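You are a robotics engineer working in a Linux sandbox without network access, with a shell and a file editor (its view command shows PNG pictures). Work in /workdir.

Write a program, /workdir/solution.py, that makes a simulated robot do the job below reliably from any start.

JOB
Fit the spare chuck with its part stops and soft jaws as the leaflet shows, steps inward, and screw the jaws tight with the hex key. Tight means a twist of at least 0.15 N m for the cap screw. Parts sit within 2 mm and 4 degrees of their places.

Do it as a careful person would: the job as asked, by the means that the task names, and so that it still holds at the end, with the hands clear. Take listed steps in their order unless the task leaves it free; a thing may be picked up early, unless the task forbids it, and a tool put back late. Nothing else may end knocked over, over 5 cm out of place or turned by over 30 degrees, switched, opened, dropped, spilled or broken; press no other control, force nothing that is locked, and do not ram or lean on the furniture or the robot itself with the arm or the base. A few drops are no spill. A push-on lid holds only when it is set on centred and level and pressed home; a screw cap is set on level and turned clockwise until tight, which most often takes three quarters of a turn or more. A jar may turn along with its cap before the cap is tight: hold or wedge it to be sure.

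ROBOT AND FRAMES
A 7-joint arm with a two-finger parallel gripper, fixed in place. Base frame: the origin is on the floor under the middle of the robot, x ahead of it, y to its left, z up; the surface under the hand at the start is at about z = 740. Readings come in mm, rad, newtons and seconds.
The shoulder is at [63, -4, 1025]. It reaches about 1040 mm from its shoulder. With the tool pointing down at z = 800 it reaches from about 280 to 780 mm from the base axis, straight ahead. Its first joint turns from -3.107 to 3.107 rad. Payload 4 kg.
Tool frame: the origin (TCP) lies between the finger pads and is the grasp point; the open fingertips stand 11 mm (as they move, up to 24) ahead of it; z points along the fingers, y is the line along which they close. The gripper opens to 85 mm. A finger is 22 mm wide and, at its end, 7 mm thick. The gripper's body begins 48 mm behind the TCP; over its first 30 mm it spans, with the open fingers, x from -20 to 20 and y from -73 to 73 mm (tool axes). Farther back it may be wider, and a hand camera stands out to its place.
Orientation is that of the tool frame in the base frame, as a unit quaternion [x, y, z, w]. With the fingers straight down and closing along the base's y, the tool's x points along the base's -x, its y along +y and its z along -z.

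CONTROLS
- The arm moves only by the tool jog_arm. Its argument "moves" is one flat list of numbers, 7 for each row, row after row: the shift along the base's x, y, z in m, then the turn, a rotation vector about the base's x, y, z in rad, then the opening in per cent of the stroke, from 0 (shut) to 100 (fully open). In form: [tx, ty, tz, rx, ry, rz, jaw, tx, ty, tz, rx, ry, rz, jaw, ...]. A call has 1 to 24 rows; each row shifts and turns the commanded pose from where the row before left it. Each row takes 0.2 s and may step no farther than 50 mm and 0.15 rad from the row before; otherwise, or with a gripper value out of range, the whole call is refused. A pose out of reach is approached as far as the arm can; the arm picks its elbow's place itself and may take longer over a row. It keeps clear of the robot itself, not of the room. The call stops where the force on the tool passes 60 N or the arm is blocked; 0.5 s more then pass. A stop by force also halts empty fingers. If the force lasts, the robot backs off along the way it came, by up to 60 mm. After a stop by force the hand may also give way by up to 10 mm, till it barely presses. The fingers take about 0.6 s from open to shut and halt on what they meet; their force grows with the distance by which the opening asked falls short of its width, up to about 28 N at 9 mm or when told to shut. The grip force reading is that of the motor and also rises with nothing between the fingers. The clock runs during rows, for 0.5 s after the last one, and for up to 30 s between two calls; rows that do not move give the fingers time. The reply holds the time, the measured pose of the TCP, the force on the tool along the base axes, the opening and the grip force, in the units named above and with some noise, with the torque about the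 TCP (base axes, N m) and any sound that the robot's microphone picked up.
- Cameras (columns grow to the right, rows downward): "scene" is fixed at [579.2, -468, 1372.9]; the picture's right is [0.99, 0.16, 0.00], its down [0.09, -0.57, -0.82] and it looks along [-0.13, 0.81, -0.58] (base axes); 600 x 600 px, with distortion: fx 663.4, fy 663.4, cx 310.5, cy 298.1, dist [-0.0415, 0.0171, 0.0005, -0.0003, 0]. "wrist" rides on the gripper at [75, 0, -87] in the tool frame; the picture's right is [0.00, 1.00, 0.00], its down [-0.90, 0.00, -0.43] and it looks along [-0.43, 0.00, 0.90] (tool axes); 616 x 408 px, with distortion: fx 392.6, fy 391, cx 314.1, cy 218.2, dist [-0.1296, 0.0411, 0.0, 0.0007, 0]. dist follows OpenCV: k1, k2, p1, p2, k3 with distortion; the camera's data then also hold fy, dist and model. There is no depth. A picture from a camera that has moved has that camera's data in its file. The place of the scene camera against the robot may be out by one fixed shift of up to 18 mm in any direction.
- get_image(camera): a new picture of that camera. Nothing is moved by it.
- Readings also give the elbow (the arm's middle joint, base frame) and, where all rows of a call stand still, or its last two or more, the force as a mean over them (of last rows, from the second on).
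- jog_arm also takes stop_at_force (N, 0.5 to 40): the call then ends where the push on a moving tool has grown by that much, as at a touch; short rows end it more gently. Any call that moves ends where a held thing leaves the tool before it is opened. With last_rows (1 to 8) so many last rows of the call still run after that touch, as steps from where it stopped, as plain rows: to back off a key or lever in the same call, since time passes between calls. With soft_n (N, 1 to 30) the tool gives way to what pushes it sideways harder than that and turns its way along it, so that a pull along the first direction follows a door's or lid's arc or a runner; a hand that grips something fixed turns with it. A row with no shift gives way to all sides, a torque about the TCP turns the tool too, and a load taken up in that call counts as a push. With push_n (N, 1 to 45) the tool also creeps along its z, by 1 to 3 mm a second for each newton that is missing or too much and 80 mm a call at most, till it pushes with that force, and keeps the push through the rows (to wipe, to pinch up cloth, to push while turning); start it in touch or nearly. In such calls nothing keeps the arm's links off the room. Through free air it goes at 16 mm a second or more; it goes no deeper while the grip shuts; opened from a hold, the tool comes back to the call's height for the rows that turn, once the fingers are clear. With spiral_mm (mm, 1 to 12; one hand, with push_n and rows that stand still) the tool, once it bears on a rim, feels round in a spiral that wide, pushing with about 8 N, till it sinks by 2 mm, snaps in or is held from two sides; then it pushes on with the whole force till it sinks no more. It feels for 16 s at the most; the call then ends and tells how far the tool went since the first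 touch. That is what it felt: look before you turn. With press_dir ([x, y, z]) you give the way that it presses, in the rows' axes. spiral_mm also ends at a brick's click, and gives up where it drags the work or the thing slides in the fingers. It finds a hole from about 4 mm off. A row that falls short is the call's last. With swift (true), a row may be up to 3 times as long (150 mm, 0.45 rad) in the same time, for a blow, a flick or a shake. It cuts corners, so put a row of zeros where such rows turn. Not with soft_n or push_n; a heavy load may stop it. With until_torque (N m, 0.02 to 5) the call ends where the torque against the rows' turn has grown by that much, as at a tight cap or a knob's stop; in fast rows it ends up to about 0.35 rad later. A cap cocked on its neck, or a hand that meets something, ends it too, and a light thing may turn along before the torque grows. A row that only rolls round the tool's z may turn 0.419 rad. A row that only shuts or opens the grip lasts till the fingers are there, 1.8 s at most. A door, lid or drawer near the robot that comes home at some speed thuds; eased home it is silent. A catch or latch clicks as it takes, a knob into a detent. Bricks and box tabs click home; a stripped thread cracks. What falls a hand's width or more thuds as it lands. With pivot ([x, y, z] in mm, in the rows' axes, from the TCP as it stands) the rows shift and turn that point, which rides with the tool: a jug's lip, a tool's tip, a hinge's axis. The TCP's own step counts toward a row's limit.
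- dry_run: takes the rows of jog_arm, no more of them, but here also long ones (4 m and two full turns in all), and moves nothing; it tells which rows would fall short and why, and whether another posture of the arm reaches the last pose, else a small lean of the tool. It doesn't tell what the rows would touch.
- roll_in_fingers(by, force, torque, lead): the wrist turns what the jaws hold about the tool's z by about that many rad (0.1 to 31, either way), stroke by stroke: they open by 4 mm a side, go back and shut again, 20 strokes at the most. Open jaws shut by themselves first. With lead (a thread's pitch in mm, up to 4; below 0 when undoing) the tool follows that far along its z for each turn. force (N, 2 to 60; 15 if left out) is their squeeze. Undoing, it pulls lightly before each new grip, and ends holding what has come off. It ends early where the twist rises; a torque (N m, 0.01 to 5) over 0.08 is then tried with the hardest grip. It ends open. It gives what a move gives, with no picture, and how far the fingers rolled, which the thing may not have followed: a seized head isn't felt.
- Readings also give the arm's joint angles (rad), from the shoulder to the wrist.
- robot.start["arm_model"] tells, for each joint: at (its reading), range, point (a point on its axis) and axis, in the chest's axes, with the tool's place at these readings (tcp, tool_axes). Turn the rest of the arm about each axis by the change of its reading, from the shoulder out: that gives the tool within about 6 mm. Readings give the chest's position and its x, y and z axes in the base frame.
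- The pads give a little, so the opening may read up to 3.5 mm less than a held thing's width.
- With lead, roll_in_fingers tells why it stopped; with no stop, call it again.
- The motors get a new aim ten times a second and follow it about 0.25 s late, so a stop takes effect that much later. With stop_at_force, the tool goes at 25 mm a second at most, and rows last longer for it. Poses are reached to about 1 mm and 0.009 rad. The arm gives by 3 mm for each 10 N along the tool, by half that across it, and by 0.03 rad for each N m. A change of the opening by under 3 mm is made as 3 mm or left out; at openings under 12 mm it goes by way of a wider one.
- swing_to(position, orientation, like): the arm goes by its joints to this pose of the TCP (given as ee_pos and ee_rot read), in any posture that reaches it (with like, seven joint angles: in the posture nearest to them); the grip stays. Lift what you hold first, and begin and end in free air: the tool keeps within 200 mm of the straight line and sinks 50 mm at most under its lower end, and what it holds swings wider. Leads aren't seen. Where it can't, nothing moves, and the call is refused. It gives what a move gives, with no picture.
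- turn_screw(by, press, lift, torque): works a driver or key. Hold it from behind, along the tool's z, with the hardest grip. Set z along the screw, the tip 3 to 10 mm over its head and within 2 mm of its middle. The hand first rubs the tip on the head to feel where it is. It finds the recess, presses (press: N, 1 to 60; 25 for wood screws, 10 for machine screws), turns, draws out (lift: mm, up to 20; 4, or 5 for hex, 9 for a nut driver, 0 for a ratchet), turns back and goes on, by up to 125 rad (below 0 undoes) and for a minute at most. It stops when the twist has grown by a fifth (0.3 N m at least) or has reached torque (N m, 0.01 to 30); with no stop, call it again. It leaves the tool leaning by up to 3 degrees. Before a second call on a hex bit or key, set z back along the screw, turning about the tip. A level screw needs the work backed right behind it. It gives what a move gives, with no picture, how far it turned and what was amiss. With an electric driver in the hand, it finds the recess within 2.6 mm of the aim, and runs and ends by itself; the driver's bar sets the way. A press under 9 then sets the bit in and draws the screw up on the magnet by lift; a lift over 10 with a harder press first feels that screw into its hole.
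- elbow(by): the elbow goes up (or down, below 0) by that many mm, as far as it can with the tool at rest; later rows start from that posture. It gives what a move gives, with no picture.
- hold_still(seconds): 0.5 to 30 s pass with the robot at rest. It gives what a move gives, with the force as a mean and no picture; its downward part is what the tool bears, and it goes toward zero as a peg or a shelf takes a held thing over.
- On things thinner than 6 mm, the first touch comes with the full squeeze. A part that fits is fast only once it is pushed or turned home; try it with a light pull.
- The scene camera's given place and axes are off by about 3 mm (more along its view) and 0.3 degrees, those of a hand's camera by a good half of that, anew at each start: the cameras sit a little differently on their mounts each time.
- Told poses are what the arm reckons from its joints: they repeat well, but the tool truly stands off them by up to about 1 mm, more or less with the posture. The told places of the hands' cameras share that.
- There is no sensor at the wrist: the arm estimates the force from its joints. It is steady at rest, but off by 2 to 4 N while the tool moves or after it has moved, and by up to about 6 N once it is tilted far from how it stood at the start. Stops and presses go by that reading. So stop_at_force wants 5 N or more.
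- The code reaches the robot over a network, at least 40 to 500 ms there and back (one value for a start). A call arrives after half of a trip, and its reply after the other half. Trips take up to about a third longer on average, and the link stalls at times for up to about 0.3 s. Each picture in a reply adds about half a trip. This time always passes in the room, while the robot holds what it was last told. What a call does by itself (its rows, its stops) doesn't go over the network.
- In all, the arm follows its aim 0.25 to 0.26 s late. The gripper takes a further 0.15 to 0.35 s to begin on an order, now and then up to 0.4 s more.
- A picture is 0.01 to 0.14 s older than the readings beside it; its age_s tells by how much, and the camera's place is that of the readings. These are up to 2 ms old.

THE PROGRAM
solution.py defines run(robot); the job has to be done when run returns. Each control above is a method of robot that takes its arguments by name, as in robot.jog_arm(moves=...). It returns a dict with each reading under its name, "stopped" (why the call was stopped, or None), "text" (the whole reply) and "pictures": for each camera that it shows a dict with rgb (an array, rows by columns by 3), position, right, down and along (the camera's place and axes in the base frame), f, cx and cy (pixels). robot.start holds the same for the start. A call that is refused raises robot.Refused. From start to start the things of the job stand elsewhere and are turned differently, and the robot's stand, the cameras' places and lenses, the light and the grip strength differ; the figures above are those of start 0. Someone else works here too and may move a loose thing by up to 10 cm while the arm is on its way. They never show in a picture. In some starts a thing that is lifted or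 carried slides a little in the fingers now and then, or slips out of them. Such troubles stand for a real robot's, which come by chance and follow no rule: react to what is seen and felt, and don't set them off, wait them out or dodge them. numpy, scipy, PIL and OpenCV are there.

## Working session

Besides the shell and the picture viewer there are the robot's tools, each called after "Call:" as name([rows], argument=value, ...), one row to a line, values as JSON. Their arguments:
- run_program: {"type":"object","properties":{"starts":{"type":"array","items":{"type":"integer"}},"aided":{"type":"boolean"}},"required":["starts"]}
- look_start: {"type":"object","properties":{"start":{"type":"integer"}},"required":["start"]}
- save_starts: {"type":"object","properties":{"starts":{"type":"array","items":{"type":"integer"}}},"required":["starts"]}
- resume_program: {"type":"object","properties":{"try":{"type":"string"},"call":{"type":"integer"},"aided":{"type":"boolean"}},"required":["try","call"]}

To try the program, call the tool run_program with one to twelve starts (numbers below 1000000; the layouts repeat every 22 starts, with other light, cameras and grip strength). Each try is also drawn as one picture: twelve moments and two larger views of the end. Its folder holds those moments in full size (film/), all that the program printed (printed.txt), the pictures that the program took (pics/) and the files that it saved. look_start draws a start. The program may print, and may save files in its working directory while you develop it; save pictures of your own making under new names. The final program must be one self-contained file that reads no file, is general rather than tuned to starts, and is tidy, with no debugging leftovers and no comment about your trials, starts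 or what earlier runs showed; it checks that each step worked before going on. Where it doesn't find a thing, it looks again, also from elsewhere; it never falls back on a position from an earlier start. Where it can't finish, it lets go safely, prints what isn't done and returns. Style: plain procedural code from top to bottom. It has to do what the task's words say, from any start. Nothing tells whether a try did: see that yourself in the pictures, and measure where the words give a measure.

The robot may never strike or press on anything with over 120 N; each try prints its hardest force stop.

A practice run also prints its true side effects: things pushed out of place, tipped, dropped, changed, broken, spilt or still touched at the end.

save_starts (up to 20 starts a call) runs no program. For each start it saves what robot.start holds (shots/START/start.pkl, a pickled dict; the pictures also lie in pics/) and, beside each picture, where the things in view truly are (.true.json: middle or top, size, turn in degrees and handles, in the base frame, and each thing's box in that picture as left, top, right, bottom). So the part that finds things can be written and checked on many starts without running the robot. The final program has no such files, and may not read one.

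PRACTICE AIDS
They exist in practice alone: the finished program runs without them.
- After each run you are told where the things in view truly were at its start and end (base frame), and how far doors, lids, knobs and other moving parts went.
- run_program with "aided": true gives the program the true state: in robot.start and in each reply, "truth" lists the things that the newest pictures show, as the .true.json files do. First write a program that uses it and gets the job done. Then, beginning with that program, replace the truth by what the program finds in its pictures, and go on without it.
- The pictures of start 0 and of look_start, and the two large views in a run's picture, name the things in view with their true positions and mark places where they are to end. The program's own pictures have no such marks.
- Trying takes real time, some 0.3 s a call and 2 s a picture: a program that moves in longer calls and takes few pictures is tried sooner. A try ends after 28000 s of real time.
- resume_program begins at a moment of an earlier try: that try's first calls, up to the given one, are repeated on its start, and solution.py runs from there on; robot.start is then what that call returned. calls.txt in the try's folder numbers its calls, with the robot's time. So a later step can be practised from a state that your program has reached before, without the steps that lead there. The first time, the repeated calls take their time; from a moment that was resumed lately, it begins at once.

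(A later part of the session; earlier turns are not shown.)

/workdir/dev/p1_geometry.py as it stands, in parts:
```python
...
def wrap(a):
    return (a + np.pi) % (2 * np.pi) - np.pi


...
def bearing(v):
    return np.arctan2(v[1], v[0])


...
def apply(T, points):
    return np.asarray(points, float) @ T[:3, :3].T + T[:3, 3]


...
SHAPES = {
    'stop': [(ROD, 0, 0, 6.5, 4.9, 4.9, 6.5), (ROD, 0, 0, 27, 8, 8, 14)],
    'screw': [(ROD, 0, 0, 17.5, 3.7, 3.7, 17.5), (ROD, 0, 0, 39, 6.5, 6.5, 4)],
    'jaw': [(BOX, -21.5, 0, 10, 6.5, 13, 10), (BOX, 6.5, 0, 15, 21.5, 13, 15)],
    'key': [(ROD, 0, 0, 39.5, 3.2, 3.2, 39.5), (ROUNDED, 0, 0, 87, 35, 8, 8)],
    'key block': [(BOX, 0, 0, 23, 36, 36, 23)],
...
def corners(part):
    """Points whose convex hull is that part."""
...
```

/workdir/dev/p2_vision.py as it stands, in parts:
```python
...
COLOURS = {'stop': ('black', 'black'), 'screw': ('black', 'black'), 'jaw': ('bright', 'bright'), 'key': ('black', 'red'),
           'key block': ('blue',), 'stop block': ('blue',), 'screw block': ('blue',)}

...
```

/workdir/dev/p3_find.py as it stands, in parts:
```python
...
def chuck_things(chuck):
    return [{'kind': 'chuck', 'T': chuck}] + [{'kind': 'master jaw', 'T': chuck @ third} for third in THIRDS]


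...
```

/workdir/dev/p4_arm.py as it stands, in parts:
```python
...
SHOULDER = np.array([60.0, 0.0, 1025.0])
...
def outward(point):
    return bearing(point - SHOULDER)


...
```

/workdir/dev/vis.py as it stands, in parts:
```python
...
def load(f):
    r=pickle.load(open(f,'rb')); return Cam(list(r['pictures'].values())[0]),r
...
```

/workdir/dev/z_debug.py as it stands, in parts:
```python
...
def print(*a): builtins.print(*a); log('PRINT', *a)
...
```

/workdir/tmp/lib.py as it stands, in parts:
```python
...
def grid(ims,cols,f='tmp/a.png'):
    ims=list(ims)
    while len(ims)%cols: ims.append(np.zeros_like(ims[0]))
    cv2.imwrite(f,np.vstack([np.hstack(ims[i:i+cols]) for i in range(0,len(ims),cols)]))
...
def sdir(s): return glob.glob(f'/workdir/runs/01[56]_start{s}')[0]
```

```bash
cd /workdir && ls start0/pics runs/013_start22 runs/012_start22 runs/015_start0 && cat runs/013_start22/log.txt 2>/dev/null | head -60; cat runs/013_start22/printed.txt | cut -c1-400 | head -60; cat tmp/t11.py tmp/show.py
```

```text
runs/012_start22:
calls.txt
film
film.png
k3.pkl
k4.pkl
k5.pkl
k6.pkl
k7.pkl
k8.pkl
k9.pkl
k9s.pkl
log.txt
pics
printed.txt
solution.py
t0.pkl
u0.pkl
u1.pkl
u2.pkl
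w4.pkl
w5.pkl
w6.pkl
w7.pkl

runs/013_start22:
calls.txt
film
film.png
k0.pkl
k1.pkl
k2.pkl
k3.pkl
k4.pkl
k5.pkl
k6.pkl
k7.pkl
k8.pkl
k9.pkl
log.txt
pics
printed.txt
solution.py
t0.pkl
u0.pkl

runs/015_start0:
calls.txt
film
film.png
job.pkl
log.txt
pics
printed.txt
record.pkl
solution.py

start0/pics:
000_scene.json
000_scene.png
000_wrist.json
000_wrist.png
grip [543.2, 279.0, 908.3] [0.344, 0.873, -0.13, 0.322] F [1.2, 2.2, -1.9] T [-0.35, -0.09, -0.22] w 85.0 0.0 t 118.4 | None | {}
like [ 0.166  0.894 -0.     1.038 -0.49   0.899  1.078]
swing [758.  232.6 909.2] err [ 0.66 -0.5   0.29] [-0.0021 -0.0023 -0.0008] F [-1.0, 1.2, -2.0] q [0.152, 0.895, -0.031, 1.037, -0.454, 0.892, 1.058] t 122.8 None
move [779.8 266.1 839.9] err [-0.72  1.05 -0.53] [ 0.0034  0.0007 -0.0011] F [-0.7, 1.0, -0.7] w 85.0 q [0.192, 1.044, -0.045, 0.953, -0.457, 0.815, 1.049] t 125.0
grip [779.1, 266.9, 839.6] [0.849, 0.46, 0.228, -0.125] F [-0.7, 1.2, -0.6] T [-0.14, -0.15, -0.11] w 69.8 37.8 t 126.8 | None | {}
move [779.8 266.1 894.9] err [ 0.18 -0.05  0.17] [ 0.0034  0.0007 -0.0011] F [-1.8, 0.9, -1.3] w 69.8 q [0.197, 0.986, -0.028, 0.892, -0.433, 0.927, 0.99] t 128.9
   TRUE {'name': 'hex key', 'centre': [783.0, 269.0, 849.0], 'size': [70.0, 16.0, 95.0], 'yaw': -33.0, 'tilt': 0, 'foot_top_z': [801.0, 897.0]}
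like [-0.011  0.601  0.     1.676 -0.461  0.407  0.743]
swing [682.5  47.6 899.9] err [-0.24 -0.33 -0.03] [ 0.0018 -0.002   0.0029] F [0.8, 1.8, 0.2] q [-0.026, 0.6, -0.014, 1.681, -0.461, 0.401, 0.754] t 132.2 None
move [682.5  47.6 863.9] err [-0.44  0.57 -0.23] [ 0.0008  0.0042 -0.0053] F [-0.4, 0.1, -1.7] w 69.8 q [-0.047, 0.663, -0.054, 1.707, -0.48, 0.318, 0.78] t 133.2
   TRUE {'name': 'hex key', 'centre': [686.0, 49.0, 818.0], 'size': [70.0, 16.0, 95.0], 'yaw': -70.0, 'tilt': 1, 'foot_top_z': [770.0, 865.0]}
STOPPED stopped in row 11: the force on the tool changed by as much as was asked; the commanded pose now lies on the row's line, as far along as the tool got
move [682.5  47.6 831.9] err [ 0.26 -0.53  7.77] [-0.0024 -0.0027 -0.0043] F [-1.4, 1.1, -0.1] w 69.8 q [-0.079, 0.707, -0.101, 1.728, -0.485, 0.241, 0.81] t 136.5
ins [682.8, 47.1, 839.7] [0.951, 0.166, 0.256, -0.043] F [-1.4, 1.1, -0.1] T [0.02, -0.11, -0.02] w 69.8 37.8 t 136.5 | stopped in row 11: the force on the tool changed by as much as was asked; the commanded pose now lies on the row's line, as far along as the tool got | {'stopped in row 11': "the force on the tool changed by as much as was asked; the commanded pose now lies on the row's line, as far along as the tool got"}
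   TRUE {'name': 'hex key', 'centre': [687.0, 48.0, 794.0], 'size': [70.0, 16.0, 95.0], 'yaw': -70.0, 'tilt': 1, 'foot_top_z': [746.0, 841.0]}
grip [682.8, 47.0, 839.6] [0.951, 0.17, 0.256, -0.044] F [-1.2, 0.2, -1.4] T [-0.05, -0.19, -0.02] w 85.0 0.1 t 138.0 | None | {}
move [649.9  35.  900.2] err [ 0.09  0.07 -0.72] [-0.0014 -0.0006 -0.0018] F [1.1, -0.1, -1.3] w 85.0 q [-0.089, 0.546, -0.07, 1.791, -0.459, 0.349, 0.782] t 139.2
   TRUE {'name': 'hex key', 'centre': [681.0, 48.0, 793.0], 'size': [70.0, 16.0, 95.0], 'yaw': -70.0, 'tilt': 7, 'foot_top_z': [743.0, 844.0]}
tilt -1.3160849496245608
[ 0.00785552 -0.02158286 -0.9997362 ]
grip [649.7, 35.0, 899.4] [0.951, 0.167, 0.255, -0.044] F [1.1, -0.1, -1.4] T [0.03, 0.03, 0.05] w 50.3 0.0 t 141.0 | None | {}
like [ 0.095  0.863  0.     0.946  0.023  1.327 -1.322]
swing [685.   52.5 915. ] err [0.26 0.25 0.54] [ 0.0019 -0.0028 -0.0008] F [0.4, 1.9, -1.5] q [0.11, 0.86, 0.045, 0.949, -0.016, 1.323, -1.3] t 147.9 None
move [685.8  50.5 825. ] err [-0.35 -0.41 -0.58] [-0.0046  0.0018 -0.0009] F [0.5, 0.8, -0.2] w 50.3 q [0.103, 0.949, 0.028, 1.066, 0.005, 1.121, -1.312] t 149.9
grip [685.4, 50.5, 824.4] [0.819, -0.574, 0.011, 0.009] F [0.8, 0.4, -0.5] T [-0.03, 0.03, 0.04] w 15.6 37.7 t 151.6 | None | {}
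move [685.4  51.4 865. ] err [ 0.16 -0.17  0.23] [ 0.0042  0.0005 -0.0009] F [0.9, 2.3, -3.8] w 15.6 q [0.101, 0.906, 0.028, 1.021, -0.003, 1.211, -1.307] t 153.4
   TRUE {'name': 'hex key', 'centre': [686.0, 51.0, 834.0], 'size': [70.0, 16.0, 95.0], 'yaw': -70.0, 'tilt': 3, 'foot_top_z': [785.0, 884.0]}
move [686.3  49.  970. ] err [-0.7 -0.3 -0.1] [-0.0038  0.0051 -0.0009] F [-0.2, 2.3, 0.6] w 15.6 q [0.089, 0.846, 0.031, 0.801, -0.019, 1.497, -1.29] t 154.9
   TRUE {'name': 'hex key', 'centre': [686.0, 49.0, 939.0], 'size': [70.0, 16.0, 95.0], 'yaw': -70.0, 'tilt': 2, 'foot_top_z': [890.0, 988.0]}
like [ 0.427  0.7   -0.     1.087  0.     1.354  0.097]
swing [586.3 239.2 970. ] err [-0.44  0.32 -0.1 ] [ 0.001  -0.0039 -0.0016] F [1.2, -0.4, -1.6] q [0.408, 0.698, -0.035, 1.093, 0.023, 1.347, 0.082] t 160.1 None
move [586.3 239.2 936. ] err [ 0.66 -1.08 -0.1 ] [ 0.0023  0.0068 -0.0016] F [-1.0, 1.3, -1.6] w 15.6 q [0.401, 0.728, -0.037, 1.145, 0.021, 1.274, 0.086] t 161.3
   TRUE {'name': 'hex key', 'centre': [587.0, 237.0, 902.0], 'size': [70.0, 16.0, 95.0], 'yaw': 30.0, 'tilt': 3, 'foot_top_z': [853.0, 951.0]}
turn [585.7, 234.9, 928.8] [0.986, 0.164, -0.009, -0.015] F [0.2, 2.7, -1.0] T [-0.28, 0.01, -0.07] w 15.6 37.9 t 224.4 | the bit has found no recess | {'turned': 0.0}
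[-0.042, 0.972, -1.098, 1.14, 0.799, 1.457, -0.576]
   TRUE {'name': 'cap screw', 'centre': [586.0, 240.0, 826.0], 'size': [13.0, 13.0, 43.0], 'yaw': 36.0, 'tilt': 0, 'foot_top_z': [804.0, 847.0]}
   TRUE {'name': 'hex key', 'centre': [585.0, 235.0, 895.0], 'size': [70.0, 16.0, 95.0], 'yaw': 19.0, 'tilt': 3, 'foot_top_z': [846.0, 944.0]}
t: 224.4
ee_pos: [585.7, 234.9, 928.8]
ee_rot: [0.986, 0.164, -0.009, -0.015]
force: [0.2, 2.7, -1.0]
mean force: [0.05, 1.59, 2.88]
torque: [-0.28, 0.01, -0.07]
gripper_width: 15.6
grip_force: 37.9
joint angles: [-0.042, 0.972, -1.098, 1.14, 0.799, 1.457, -0.576]
elbow: [403.9, -22.9, 1267.1]
chest position: [0.0, -0.1, 1024.7]
chest axes: [[1.0, 0.0, 0.0], [0.0, 1.0, 0.0], [0.0, 0.0, 1.0]]
turned: 0.0
stopped: the bit has found no recess
turn [584.9, 235.9, 931.2] [0.835, 0.55, -0.011, -0.01] F [0.3, 2.5, 4.4] T [-0.44, 0.3, 0.04] w 15.6 38.1 t 267.9 | the bit has found no recess | {'turned': 0.0}
t: 267.9
ee_pos: [584.9, 235.9, 931.2]
ee_rot: [0.835, 0.55, -0.011, -0.01]
force: [0.3, 2.5, 4.4]
mean force: [0.37, 2.46, 3.68]
torque: [-0.44, 0.3, 0.04]
gripper_width: 15.6
grip_force: 38.1
exec(open('/workdir/tmp/lib.py').read())
for s in range(22):
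    d=sdir(s)
    if not os.path.exists(d+'/job.pkl'): print(s,'none'); continue
    job=pickle.load(open(d+'/job.pkl','rb')); truth={}
    for n,k,r in records(d):
        if n=='get_image':
            for t in r['truth']: truth[t['name'],round(t['centre'][0]),round(t['centre'][1])]=t
    C=job['chuck']['T']; found=job['things'][4:]; used=set(); line=''
    tb=apply(inverse(C),np.c_[job['table'][:,0],np.zeros(len(job['table']))])
    for t in truth.values():
        k=NAME.get(t['name'],t['name'])
        if k=='leaflet':
            T=found[0]['T']; line+=f" L{found[0]['score']:.2f}{rot_z(-bearing(T[:3,0]))@(np.array(t['centre'])-T[:3,3])}"; used.add(0); continue
        if k not in COUNTS: line+=f" OTHER {k} {apply(inverse(C),t['centre'])}"; continue
        c=[(np.linalg.norm(middle(f)-t['centre']),i) for i,f in enumerate(found) if f['kind']==k]
        if c and min(c)[0]<8:
            used.add(min(c)[1]); f=found[min(c)[1]]
            if f['score']<0.7 or min(c)[0]>2: line+=f" {k}:{f['score']:.2f}/{min(c)[0]:.1f}"
        else: line+=f" MISSED {k} {t['centre']}"
    for i,f in enumerate(found):
        if i not in used: line+=f" EXTRA {f['kind']} {middle(f)} {f['score']:.2f}"
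    print(s,len(found),C[:3,3],'table',tb.min(0)[:2].round(),tb.max(0)[:2].round(),line)
import sys,cv2,numpy as np,pickle
def load(f):
    if f.endswith('.pkl'):
        r=pickle.load(open(f,'rb')); return list(r['pictures'].values())[0]['rgb'][:,:,::-1].copy()
    return cv2.imread(f)
out=sys.argv[1]; cols=int(sys.argv[2]); sc=float(sys.argv[3])
ims=[]
for f in sys.argv[4:]:
    crop=None
    if ':' in f: f,c=f.split(':'); crop=[int(v) for v in c.split(',')]
    im=load(f)
    if crop: im=im[crop[1]:crop[3],crop[0]:crop[2]]
    ims.append(cv2.resize(im,None,fx=sc,fy=sc,interpolation=cv2.INTER_CUBIC if sc>=1 else cv2.INTER_AREA))
h=max(i.shape[0] for i in ims); w=max(i.shape[1] for i in ims)
ims=[cv2.copyMakeBorder(i,0,h-i.shape[0],0,w-i.shape[1],0) for i in ims]
while len(ims)%cols: ims.append(np.zeros_like(ims[0]))
cv2.imwrite(out,np.vstack([np.hstack(ims[i:i+cols]) for i in range(0,len(ims),cols)]))
```

View /workdir/start0/pics/000_scene.png

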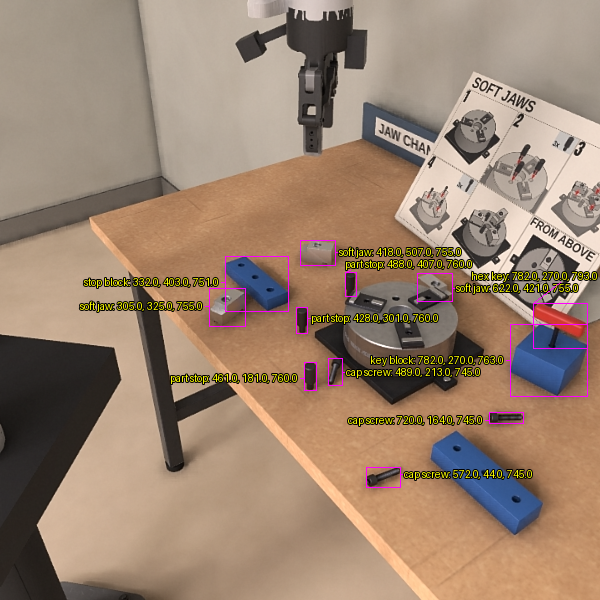

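```bash
cd /workdir && grep -n -i "turn" runs/009_start22/log.txt runs/011_start22/log.txt runs/012_start22/log.txt | cut -c1-330 | head -40; echo; grep -n "TRUE" runs/012_start22/log.txt | tail -12 | cut -c1-220; tail -60 runs/012_start22/solution.py
```

```text
runs/009_start22/log.txt:27:joints allow a turn about the tool's z of: [1.92, -5.411]
runs/009_start22/log.txt:61:joints allow a turn about the tool's z of: [6.109, -1.396]
runs/009_start22/log.txt:111:turn [586.7, 238.2, 868.3] [0.216, 0.976, 0.013, -0.025] F [-0.4, 2.1, -1.6] T [-0.36, -0.1, -0.02] w 15.6 37.9 t 209.7 | the bit has found no recess | {'turned': 0.0}
runs/009_start22/log.txt:125:turned: 0.0
runs/009_start22/log.txt:127:turn [585.0, 238.1, 868.4] [0.805, 0.592, 0.026, -0.012] F [-0.4, 3.5, -1.1] T [-0.29, 0.0, 0.02] w 15.6 38.3 t 273.6 | the bit has found no recess | {'turned': 0.0}
runs/009_start22/log.txt:140:turned: 0.0
runs/012_start22/log.txt:45:turn [605.6, 256.4, 875.7] [-0.678, 0.723, 0.072, 0.111] F [1.4, 0.6, 0.5] T [-0.19, 0.09, 0.03] w 15.6 38.3 t 189.9 | the bit has left its recess | {'turned': 2.129}
runs/012_start22/log.txt:60:turned: 2.129
runs/012_start22/log.txt:62:turn [612.4, 240.7, 874.6] [-0.556, 0.773, 0.186, 0.242] F [0.3, 0.6, 0.4] T [-0.12, -0.03, -0.15] w 15.6 37.8 t 227.7 | the bit has left its recess | {'turned': 3.648}
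runs/012_start22/log.txt:74:turned: 3.648

8:   TRUE {'name': 'cap screw', 'centre': [586.0, 239.0, 862.0], 'size': [13.0, 13.0, 43.0], 'yaw': 117.0, 'tilt': 2, 'foot_top_z': [840.0, 884.0]}
12:   TRUE {'name': 'cap screw', 'centre': [586.0, 238.0, 832.0], 'size': [13.0, 13.0, 43.0], 'yaw': 117.0, 'tilt': 1, 'foot_top_z': [811.0, 854.0]}
15:   TRUE {'name': 'cap screw', 'centre': [586.0, 240.0, 826.0], 'size': [13.0, 13.0, 43.0], 'yaw': 114.0, 'tilt': 0, 'foot_top_z': [804.0, 847.0]}
32:   TRUE {'name': 'hex key', 'centre': [582.0, 102.0, 803.0], 'size': [70.0, 16.0, 95.0], 'yaw': -37.0, 'tilt': 26, 'foot_top_z': [745.0, 862.0]}
41:   TRUE {'name': 'hex key', 'centre': [583.0, 101.0, 944.0], 'size': [70.0, 16.0, 95.0], 'yaw': -37.0, 'tilt': 29, 'foot_top_z': [886.0, 1002.0]}
47:   TRUE {'name': 'cap screw', 'centre': [586.0, 240.0, 826.0], 'size': [13.0, 13.0, 43.0], 'yaw': 114.0, 'tilt': 0, 'foot_top_z': [804.0, 847.0]}
48:   TRUE {'name': 'hex key', 'centre': [607.0, 259.0, 848.0], 'size': [70.0, 16.0, 95.0], 'yaw': -95.0, 'tilt': 18, 'foot_top_z': [792.0, 904.0]}
76:   TRUE {'name': 'cap screw', 'centre': [586.0, 240.0, 826.0], 'size': [13.0, 13.0, 43.0], 'yaw': 114.0, 'tilt': 0, 'foot_top_z': [804.0, 847.0]}
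78:   TRUE {'name': 'cap screw', 'centre': [586.0, 240.0, 826.0], 'size': [13.0, 13.0, 43.0], 'yaw': 114.0, 'tilt': 0, 'foot_top_z': [804.0, 847.0]}
79:   TRUE {'name': 'soft jaw', 'centre': [586.0, 239.0, 822.0], 'size': [56.0, 26.0, 30.0], 'yaw': -75.0, 'tilt': 0, 'foot_top_z': [807.0, 837.0]}
86:   TRUE {'name': 'hex key', 'centre': [586.0, 100.0, 848.0], 'size': [70.0, 16.0, 95.0], 'yaw': -37.0, 'tilt': 33, 'foot_top_z': [789.0, 907.0]}
        A=rz(q1)@ry(q2); f=A.T@(w-u*L1); q3=-np.arctan2(f[1],f[0])
        M=(A@rz(-q3)@ry(q4)).T@R@rz(np.pi)
        q6=np.arccos(np.clip(M[2,2],-1,1)); q5=-np.arctan2(M[1,2],M[0,2]); q7=-np.arctan2(M[2,1],-M[2,0])
        if abs(q5)>np.pi/2: q5,q6,q7=wrap(q5+np.pi),-q6,wrap(q7+np.pi)
        if abs(q6)<1.95 and abs(q7)<2.85: out.append((abs(sw)+3*max(0,0.35-abs(q6))+2*max(0,abs(q7)-2.5),np.array([q1,q2,q3,q4,q5,q6,q7])))
    return sorted(out,key=lambda t:t[0])
def go(p,R):
    c=postures(np.array(p,float),R)
    if not c: print('no posture',p); return False
    print('like',np.round(c[0][1],3))
    try: swing(p,R,c[0][1])
    except S['robot'].Refused as e: print('REFUSED',e); return False
    return True

import builtins
def print(*a): builtins.print(*a,file=open("log.txt","a"))
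def fk(q):
    A=rz(q[0])@ry(q[1]); e=SH+A[:,2]*L1; A=A@rz(-q[2])@ry(q[3]); w=e+A[:,2]*L2
    A=A@rz(-q[4])@ry(q[5])@rz(np.pi-q[6]); return w+A[:,2]*L3,A
def tryq(q,like=True):
    p,R=fk(q)
    try: swing(p,R,q if like else None); return True
    except S['robot'].Refused as e: print('REFUSED',np.round(q,2),e); return False
def steps(p,R):
    b=postures(np.array(p,float),R)[0][1]; a=np.array(S['last']['joint angles'])
    g=[fk(a+(b-a)*s)[1][2] for s in np.linspace(0,1,21)]
    n=int(sum(np.linalg.norm(g[i+1]-g[i]) for i in range(20))/0.4)+1
    for s in np.arange(1,n+1)/n:
        assert tryq(a+(b-a)*s) or s<1
def run(robot):
    S['robot']=robot; S['last']=robot.start; S['jaw']=0
    call('hold_still',seconds=0.5)
    C=np.array([572.8,289.7,801]); a=np.radians(45.0+240); h=C+52.3*np.array([np.cos(a),np.sin(a),0])
    tipT=np.array([17.6,0,50.7]); axT=np.array([0.6539,0,0.7566])
    beta=np.arctan2(axT[0],axT[2])
    R=down(np.radians(27+110))@Rot.from_rotvec([0,-beta,0]).as_matrix()
    top=h+[0,0,36]
    steps(top+[0,0,60]-R@tipT,R); snap('w4'); move(top+[0,0,5]-R@tipT,R); snap('w5'); tr('cap screw',h)
    r=move(top+[0,0,-34]-R@tipT,R,step=3,stop_at_force=6); rep('ins',r); snap('w6'); tr('cap screw',h)
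    grip(30); p1,R1=pose(); move(p1-R1[:,2]*60); tr('cap screw',h); snap('w7')
    # key block
    grip(85); go([620,200,950],lean(57,30))
    K=np.array([782,270,780.]); e=np.array([np.cos(np.radians(57)),np.sin(np.radians(57)),0])
    R=lean(57,30); p=K-20*e
    move(p-R[:,2]*110,R); move(p-R[:,2]*60,R); r=move(p,R,step=10,stop_at_force=10); rep('blk',r); grip(0)
    d=np.array([-182,-170,0])
    move(p+[0,0,35],R); move(p+[0,-120,35],R,step=25); move(p+d+[0,0,35],R,step=25); move(p+d+[0,0,6],R,step=25); r=move(p+d+[0,0,-3],R,step=2,stop_at_force=8); grip(85); move(p+d-R[:,2]*110,R)
    t=tr('hex key',K+d,60); x,y,_=t['centre']; ky=np.radians(t['yaw'])
    grip(45); go([x,y,920],down(ky)); move([x,y,880],down(ky)); snap('k3'); move([x,y,828],down(ky)); snap('k4'); grip(0); snap('k5')
    move([x,y,895],down(ky),step=10); snap('k6'); move([x,y,970],down(ky)); snap('k7'); tr('hex key',[x,y,0])
    go([h[0],h[1],970],down(np.radians(30))); snap('k8')
    move([h[0],h[1],848+6+82]); snap('k9'); snap('k9s','scene')
    for i in range(10):
        r=call('turn_screw',by=125,press=10,lift=5,torque=0.6); rep('turn',r); print(r['joint angles']); tr('cap screw',h); tr('hex key',h); snap(f't{i}')
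        p1,R1=pose(); tip=p1+R1[:,2]*82; yaw=np.arctan2(R1[1,0],R1[0,0])
        if r['stopped']: print(r['text']); break
        move(tip+[0,0,82],down(yaw))
    r=call('turn_screw',by=125,press=10,lift=5,torque=1.0); rep('turn',r); print(r['text']); tr('cap screw',h); tr('hex key',h)
    p1,R1=pose(); move(p1+[0,0,50],step=5); snap('u0'); tr('cap screw',h); tr('hex key',h); tr('soft jaw',h)
    go([x,y,970],down(ky)); move([x,y,880],down(ky)); snap('u1'); r=move([x,y,824],down(ky),step=4,stop_at_force=8); rep('back',r); tr('hex key',[x,y,0]); grip(45); move([x,y,890]); tr('hex key',[x,y,0]); snap('u2')
```

```bash
cd /workdir && cat > tmp/t12.py <<'E'
exec(open('/workdir/tmp/lib.py').read())
ims=[]
for s in range(22):
    job=pickle.load(open(sdir(s)+'/job.pkl','rb'))
    im=np.full((330,400,3),255,np.uint8)
    C=job['chuck']['T']
    def px(p): 
        p=np.atleast_2d(p); return np.c_[200-(p[:,1]-C[1,3]*0.8)*0.3, 310-p[:,0]*0.3]
    cv2.polylines(im,[px(job['table'][:,0]).astype(np.int32)],True,(150,150,150))
    cv2.circle(im,tuple(px([60,0,0])[0].astype(int)),int(720*0.3),(200,200,255))
    cv2.circle(im,tuple(px([60,0,0])[0].astype(int)),3,(0,0,0),-1)
    for t in job['things']:
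        col={'jaw':(0,160,0),'stop':(0,0,0),'screw':(160,0,160),'key':(0,0,255),'leaflet':(0,160,200),'chuck':(120,120,120),'master jaw':(60,60,60)}.get(t['kind'],(255,0,0))
        for part in SHAPES[t['kind']]:
            cv2.polylines(im,[cv2.convexHull(np.round(px(apply(t['T'],corners(part)))*16).astype(np.int32))],True,col,1,cv2.LINE_AA,4)
    cv2.putText(im,str(s),(5,20),0,0.7,(0,0,0),2)
    ims.append(im)
    key=[t for t in job['things'] if t['kind']=='key'][0]
    d=lambda p: np.linalg.norm((p-SHOULDER)[:2])
    print(s,'chuck',round(d(C[:3,3])),'key',round(d(key['T'][:3,3])),'handle vs radial',round(np.degrees(wrap(2*(bearing(key['T'][:3,0])-outward(key['T'][:3,3])))/2)),' '.join(f"{t['kind'][:2]}{'L' if t['T'][2,2]<0.5 else ''}{d(t['T'][:3,3]):.0f}/{t['T'][2,3]-job['top']:.0f}" for t in job['things'] if t['kind'] in('jaw','stop','screw')), 'SB', [round(d(t['T'][:3,3])) for t in job['things'] if t['kind'] in ('screw block','stop block')])
grid(ims,5)
E
python tmp/t12.py
```

```text
0 chuck 589 key 770 handle vs radial -54 ja407/-0 ja620/-0 ja702/-0 st590/-0 st475/-0 scL532/4 scL701/4 st440/-0 scL468/4 SB [486, 627]
1 chuck 659 key 926 handle vs radial -23 ja607/-0 ja468/-0 ja487/-0 st588/0 st396/-0 st637/-0 scL683/4 scL521/4 scL610/4 SB [455, 784]
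2 chuck 569 key 700 handle vs radial -60 ja444/-0 ja604/-0 ja487/0 st661/-0 st667/-0 st729/-0 scL721/4 scL618/4 sc606/-0 SB [560, 521]
3 chuck 526 key 644 handle vs radial -46 ja672/-0 ja621/-0 ja406/0 st483/-0 st775/-0 scL519/4 st680/-0 scL416/4 scL521/4 SB [548, 455]
4 chuck 529 key 684 handle vs radial 89 ja401/-0 ja382/-0 ja537/-0 st483/-0 st590/-0 scL545/4 st618/0 scL540/4 scL580/4 SB [557, 450]
5 chuck 585 key 643 handle vs radial 58 ja707/-0 ja718/-0 ja767/-0 st489/0 scL536/4 st549/-0 scL373/4 st637/-0 sc481/6 SB [643, 464]
6 chuck 600 key 802 handle vs radial -32 ja686/-0 ja665/-0 ja439/0 st490/-0 scL422/4 scL470/4 st467/-0 st613/-0 scL647/4 SB [568, 568]
7 chuck 571 key 678 handle vs radial -58 ja690/-0 ja515/0 ja747/-0 st476/-0 st449/-0 st659/-0 scL421/4 scL516/4 scL474/4 SB [610, 471]
8 chuck 518 key 650 handle vs radial -72 ja357/0 ja556/-0 ja783/-0 st730/-0 scL483/4 st672/-0 scL434/4 scL542/4 st607/12 SB [491, 499]
9 chuck 427 key 546 handle vs radial -86 ja590/-0 ja304/0 ja754/-0 scL454/4 st617/-0 st688/-0 st540/-0 scL420/4 scL452/4 SB [326, 505]
10 chuck 585 key 582 handle vs radial -48 ja810/-0 ja693/-0 ja805/-0 st718/-0 st459/-0 scL623/4 scL412/4 scL513/4 stL562/8 SB [489, 618]
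11 chuck 632 key 689 handle vs radial 81 ja746/-0 ja622/0 ja823/-0 st510/0 scL513/4 scL505/4 st727/-0 scL545/4 st697/-0 SB [679, 512]
12 chuck 578 key 669 handle vs radial -77 ja655/-0 ja761/-0 ja667/-0 st767/-0 st556/-0 scL550/4 st486/-0 scL449/4 scL411/4 SB [499, 597]
13 chuck 619 key 694 handle vs radial -56 ja803/-0 ja770/-0 ja849/-0 st486/0 st605/-0 scL463/4 scL654/4 scL473/4 st664/9 SB [520, 648]
14 chuck 600 key 678 handle vs radial -68 ja746/-0 ja601/-0 ja692/-0 scL602/4 st754/-0 st480/-0 st450/-0 scL585/4 scL491/4 SB [568, 568]
15 chuck 655 key 767 handle vs radial -58 ja503/-0 ja711/-0 ja595/-0 st575/-0 st621/-0 scL617/4 scL578/4 st776/-0 scL564/4 SB [519, 714]
16 chuck 600 key 727 handle vs radial -80 ja526/-0 ja519/-0 ja483/-0 scL628/4 st625/-0 st672/-0 st772/-0 scL579/4 scL476/4 SB [568, 568]
17 chuck 569 key 692 handle vs radial -47 ja407/-0 ja616/-0 ja715/-0 st482/-0 st658/0 scL665/4 scL632/4 st613/12 scL480/4 SB [560, 521]
18 chuck 619 key 664 handle vs radial -44 ja566/0 ja709/-0 ja501/-0 st867/-0 scL606/4 st815/0 scL645/4 scL485/4 st646/-0 SB [520, 648]
19 chuck 608 key 655 handle vs radial 81 ja793/-0 ja541/-0 ja681/-0 scL464/4 st480/-0 scL627/4 st677/-0 scL478/4 st729/-0 SB [532, 618]
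20 chuck 619 key 648 handle vs radial -54 ja717/-0 ja815/-0 ja717/-0 scL574/4 st658/-0 st562/-0 scL426/4 st499/-0 scL571/4 SB [519, 648]
21 chuck 602 key 740 handle vs radial -77 ja477/0 ja834/-0 ja739/-0 st477/0 scL444/4 scL671/4 scL513/4 st550/0 st647/-0 SB [592, 548]
```

View /workdir/tmp/a.png

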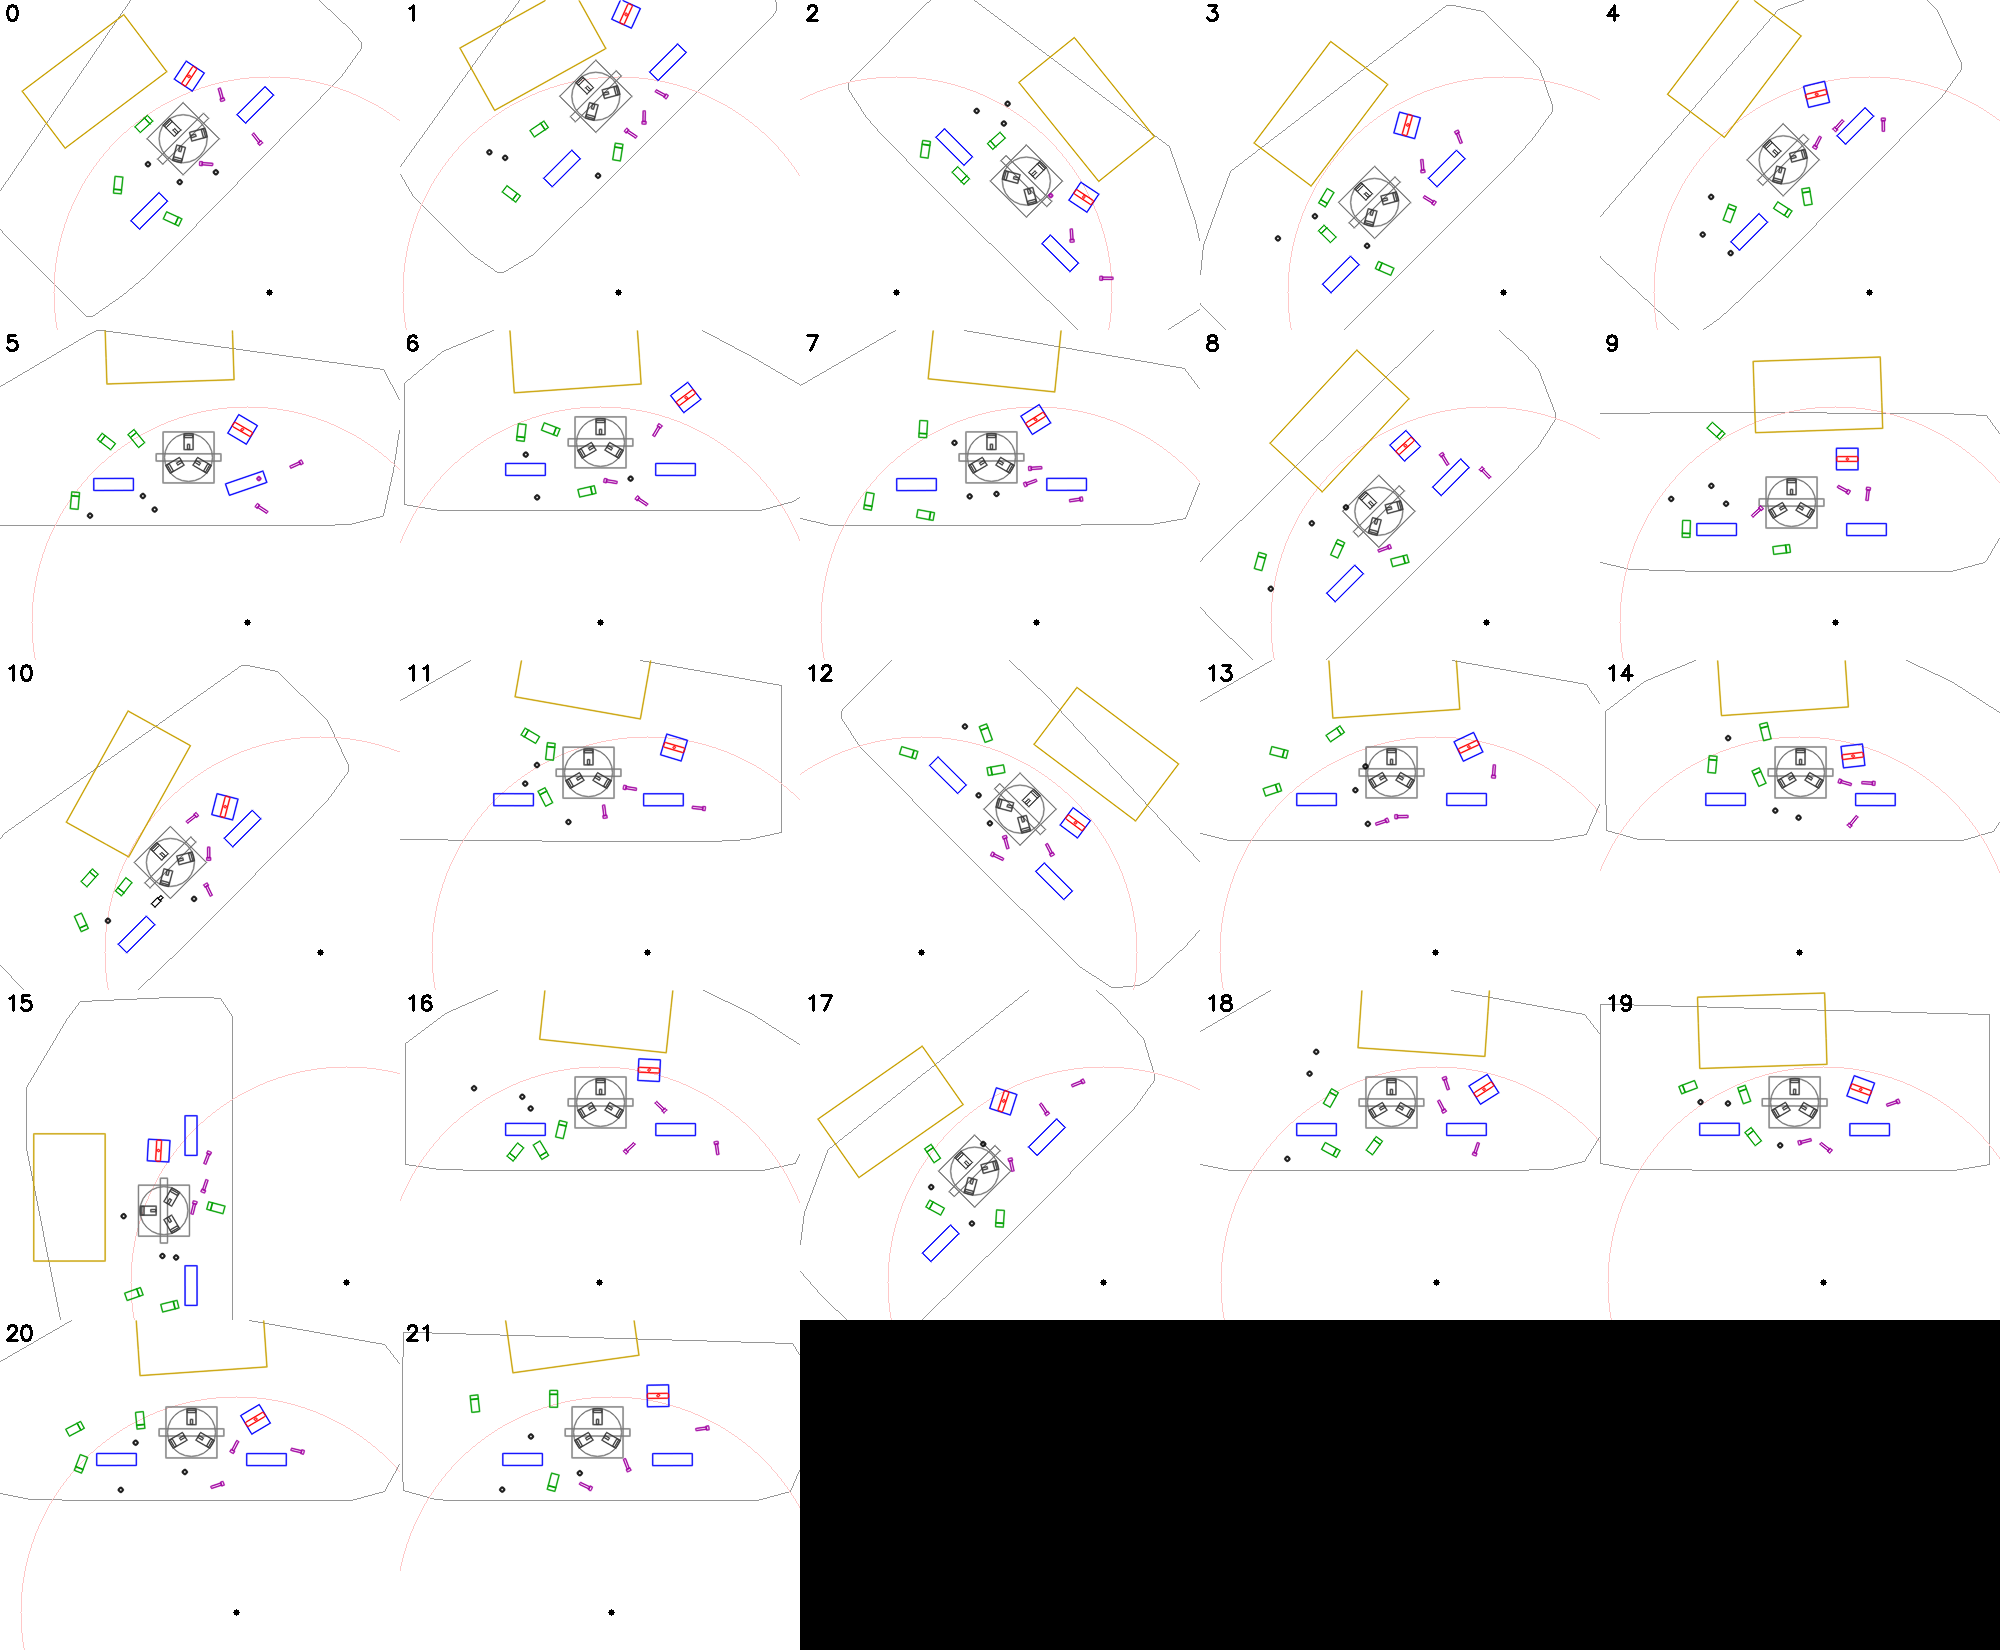

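```bash
cd /workdir && cat runs/006_start0/printed.txt | grep -n -i -E "turn|TRUE.*(screw|key)" | cut -c1-260 | tail -50; python tmp/show.py tmp/b.png 3 1 runs/013_start22/k3.pkl runs/013_start22/k5.pkl runs/013_start22/k7.pkl runs/013_start22/k8.pkl runs/013_start22/k9.pkl runs/012_start22/w4.pkl runs/012_start22/w5.pkl runs/012_start22/w7.pkl runs/012_start22/k9.pkl
```

```text
24:   TRUE {'name': 'cap screw', 'centre': [610.0, 327.0, 859.0], 'size': [13.0, 13.0, 43.0], 'yaw': 121.0, 'tilt': 2, 'foot_top_z': [837.0, 880.0]}
28:   TRUE {'name': 'cap screw', 'centre': [609.0, 327.0, 826.0], 'size': [13.0, 13.0, 43.0], 'yaw': 107.0, 'tilt': 0, 'foot_top_z': [804.0, 847.0]}
31:   TRUE {'name': 'cap screw', 'centre': [609.0, 327.0, 826.0], 'size': [13.0, 13.0, 43.0], 'yaw': 107.0, 'tilt': 0, 'foot_top_z': [804.0, 847.0]}
46:   TRUE {'name': 'hex key', 'centre': [749.0, 198.0, 796.0], 'size': [70.0, 16.0, 95.0], 'yaw': -35.0, 'tilt': 7, 'foot_top_z': [747.0, 845.0]}
54:   TRUE {'name': 'hex key', 'centre': [691.0, 197.0, 917.0], 'size': [70.0, 16.0, 95.0], 'yaw': -35.0, 'tilt': 1, 'foot_top_z': [868.0, 965.0]}
57:turn [608.0, 326.4, 937.7] [-0.57, 0.822, 0.002, 0.005] F [3.0, -1.2, 0.2] T [0.18, 0.4, 0.06] w 15.6 28.4 t 165.8 | None | {'turned': 4.555}
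69:turned: 4.555
70:   TRUE {'name': 'cap screw', 'centre': [609.0, 327.0, 825.0], 'size': [13.0, 13.0, 43.0], 'yaw': 100.0, 'tilt': 0, 'foot_top_z': [803.0, 846.0]}
71:   TRUE {'name': 'hex key', 'centre': [608.0, 327.0, 894.0], 'size': [70.0, 16.0, 95.0], 'yaw': -110.0, 'tilt': 1, 'foot_top_z': [846.0, 942.0]}
73:turn [607.2, 325.7, 938.5] [-0.489, 0.872, 0.004, 0.005] F [0.3, -0.4, -0.9] T [0.1, 0.09, 0.0] w 15.6 27.4 t 224.4 | None | {'turned': 13.875}
85:turned: 13.875
86:   TRUE {'name': 'cap screw', 'centre': [609.0, 327.0, 822.0], 'size': [13.0, 13.0, 43.0], 'yaw': -46.0, 'tilt': 0, 'foot_top_z': [800.0, 843.0]}
87:   TRUE {'name': 'hex key', 'centre': [607.0, 327.0, 895.0], 'size': [70.0, 16.0, 95.0], 'yaw': -121.0, 'tilt': 1, 'foot_top_z': [847.0, 943.0]}
89:turn [608.8, 325.5, 935.5] [-0.464, 0.886, 0.006, 0.005] F [1.3, -0.5, -1.1] T [0.07, 0.22, 0.0] w 15.6 28.0 t 293.5 | None | {'turned': 11.083}
101:turned: 11.083
102:   TRUE {'name': 'cap screw', 'centre': [609.0, 327.0, 819.0], 'size': [13.0, 13.0, 43.0], 'yaw': -116.0, 'tilt': 0, 'foot_top_z': [797.0, 840.0]}
103:   TRUE {'name': 'hex key', 'centre': [609.0, 327.0, 893.0], 'size': [70.0, 16.0, 95.0], 'yaw': -125.0, 'tilt': 1, 'foot_top_z': [845.0, 940.0]}
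```

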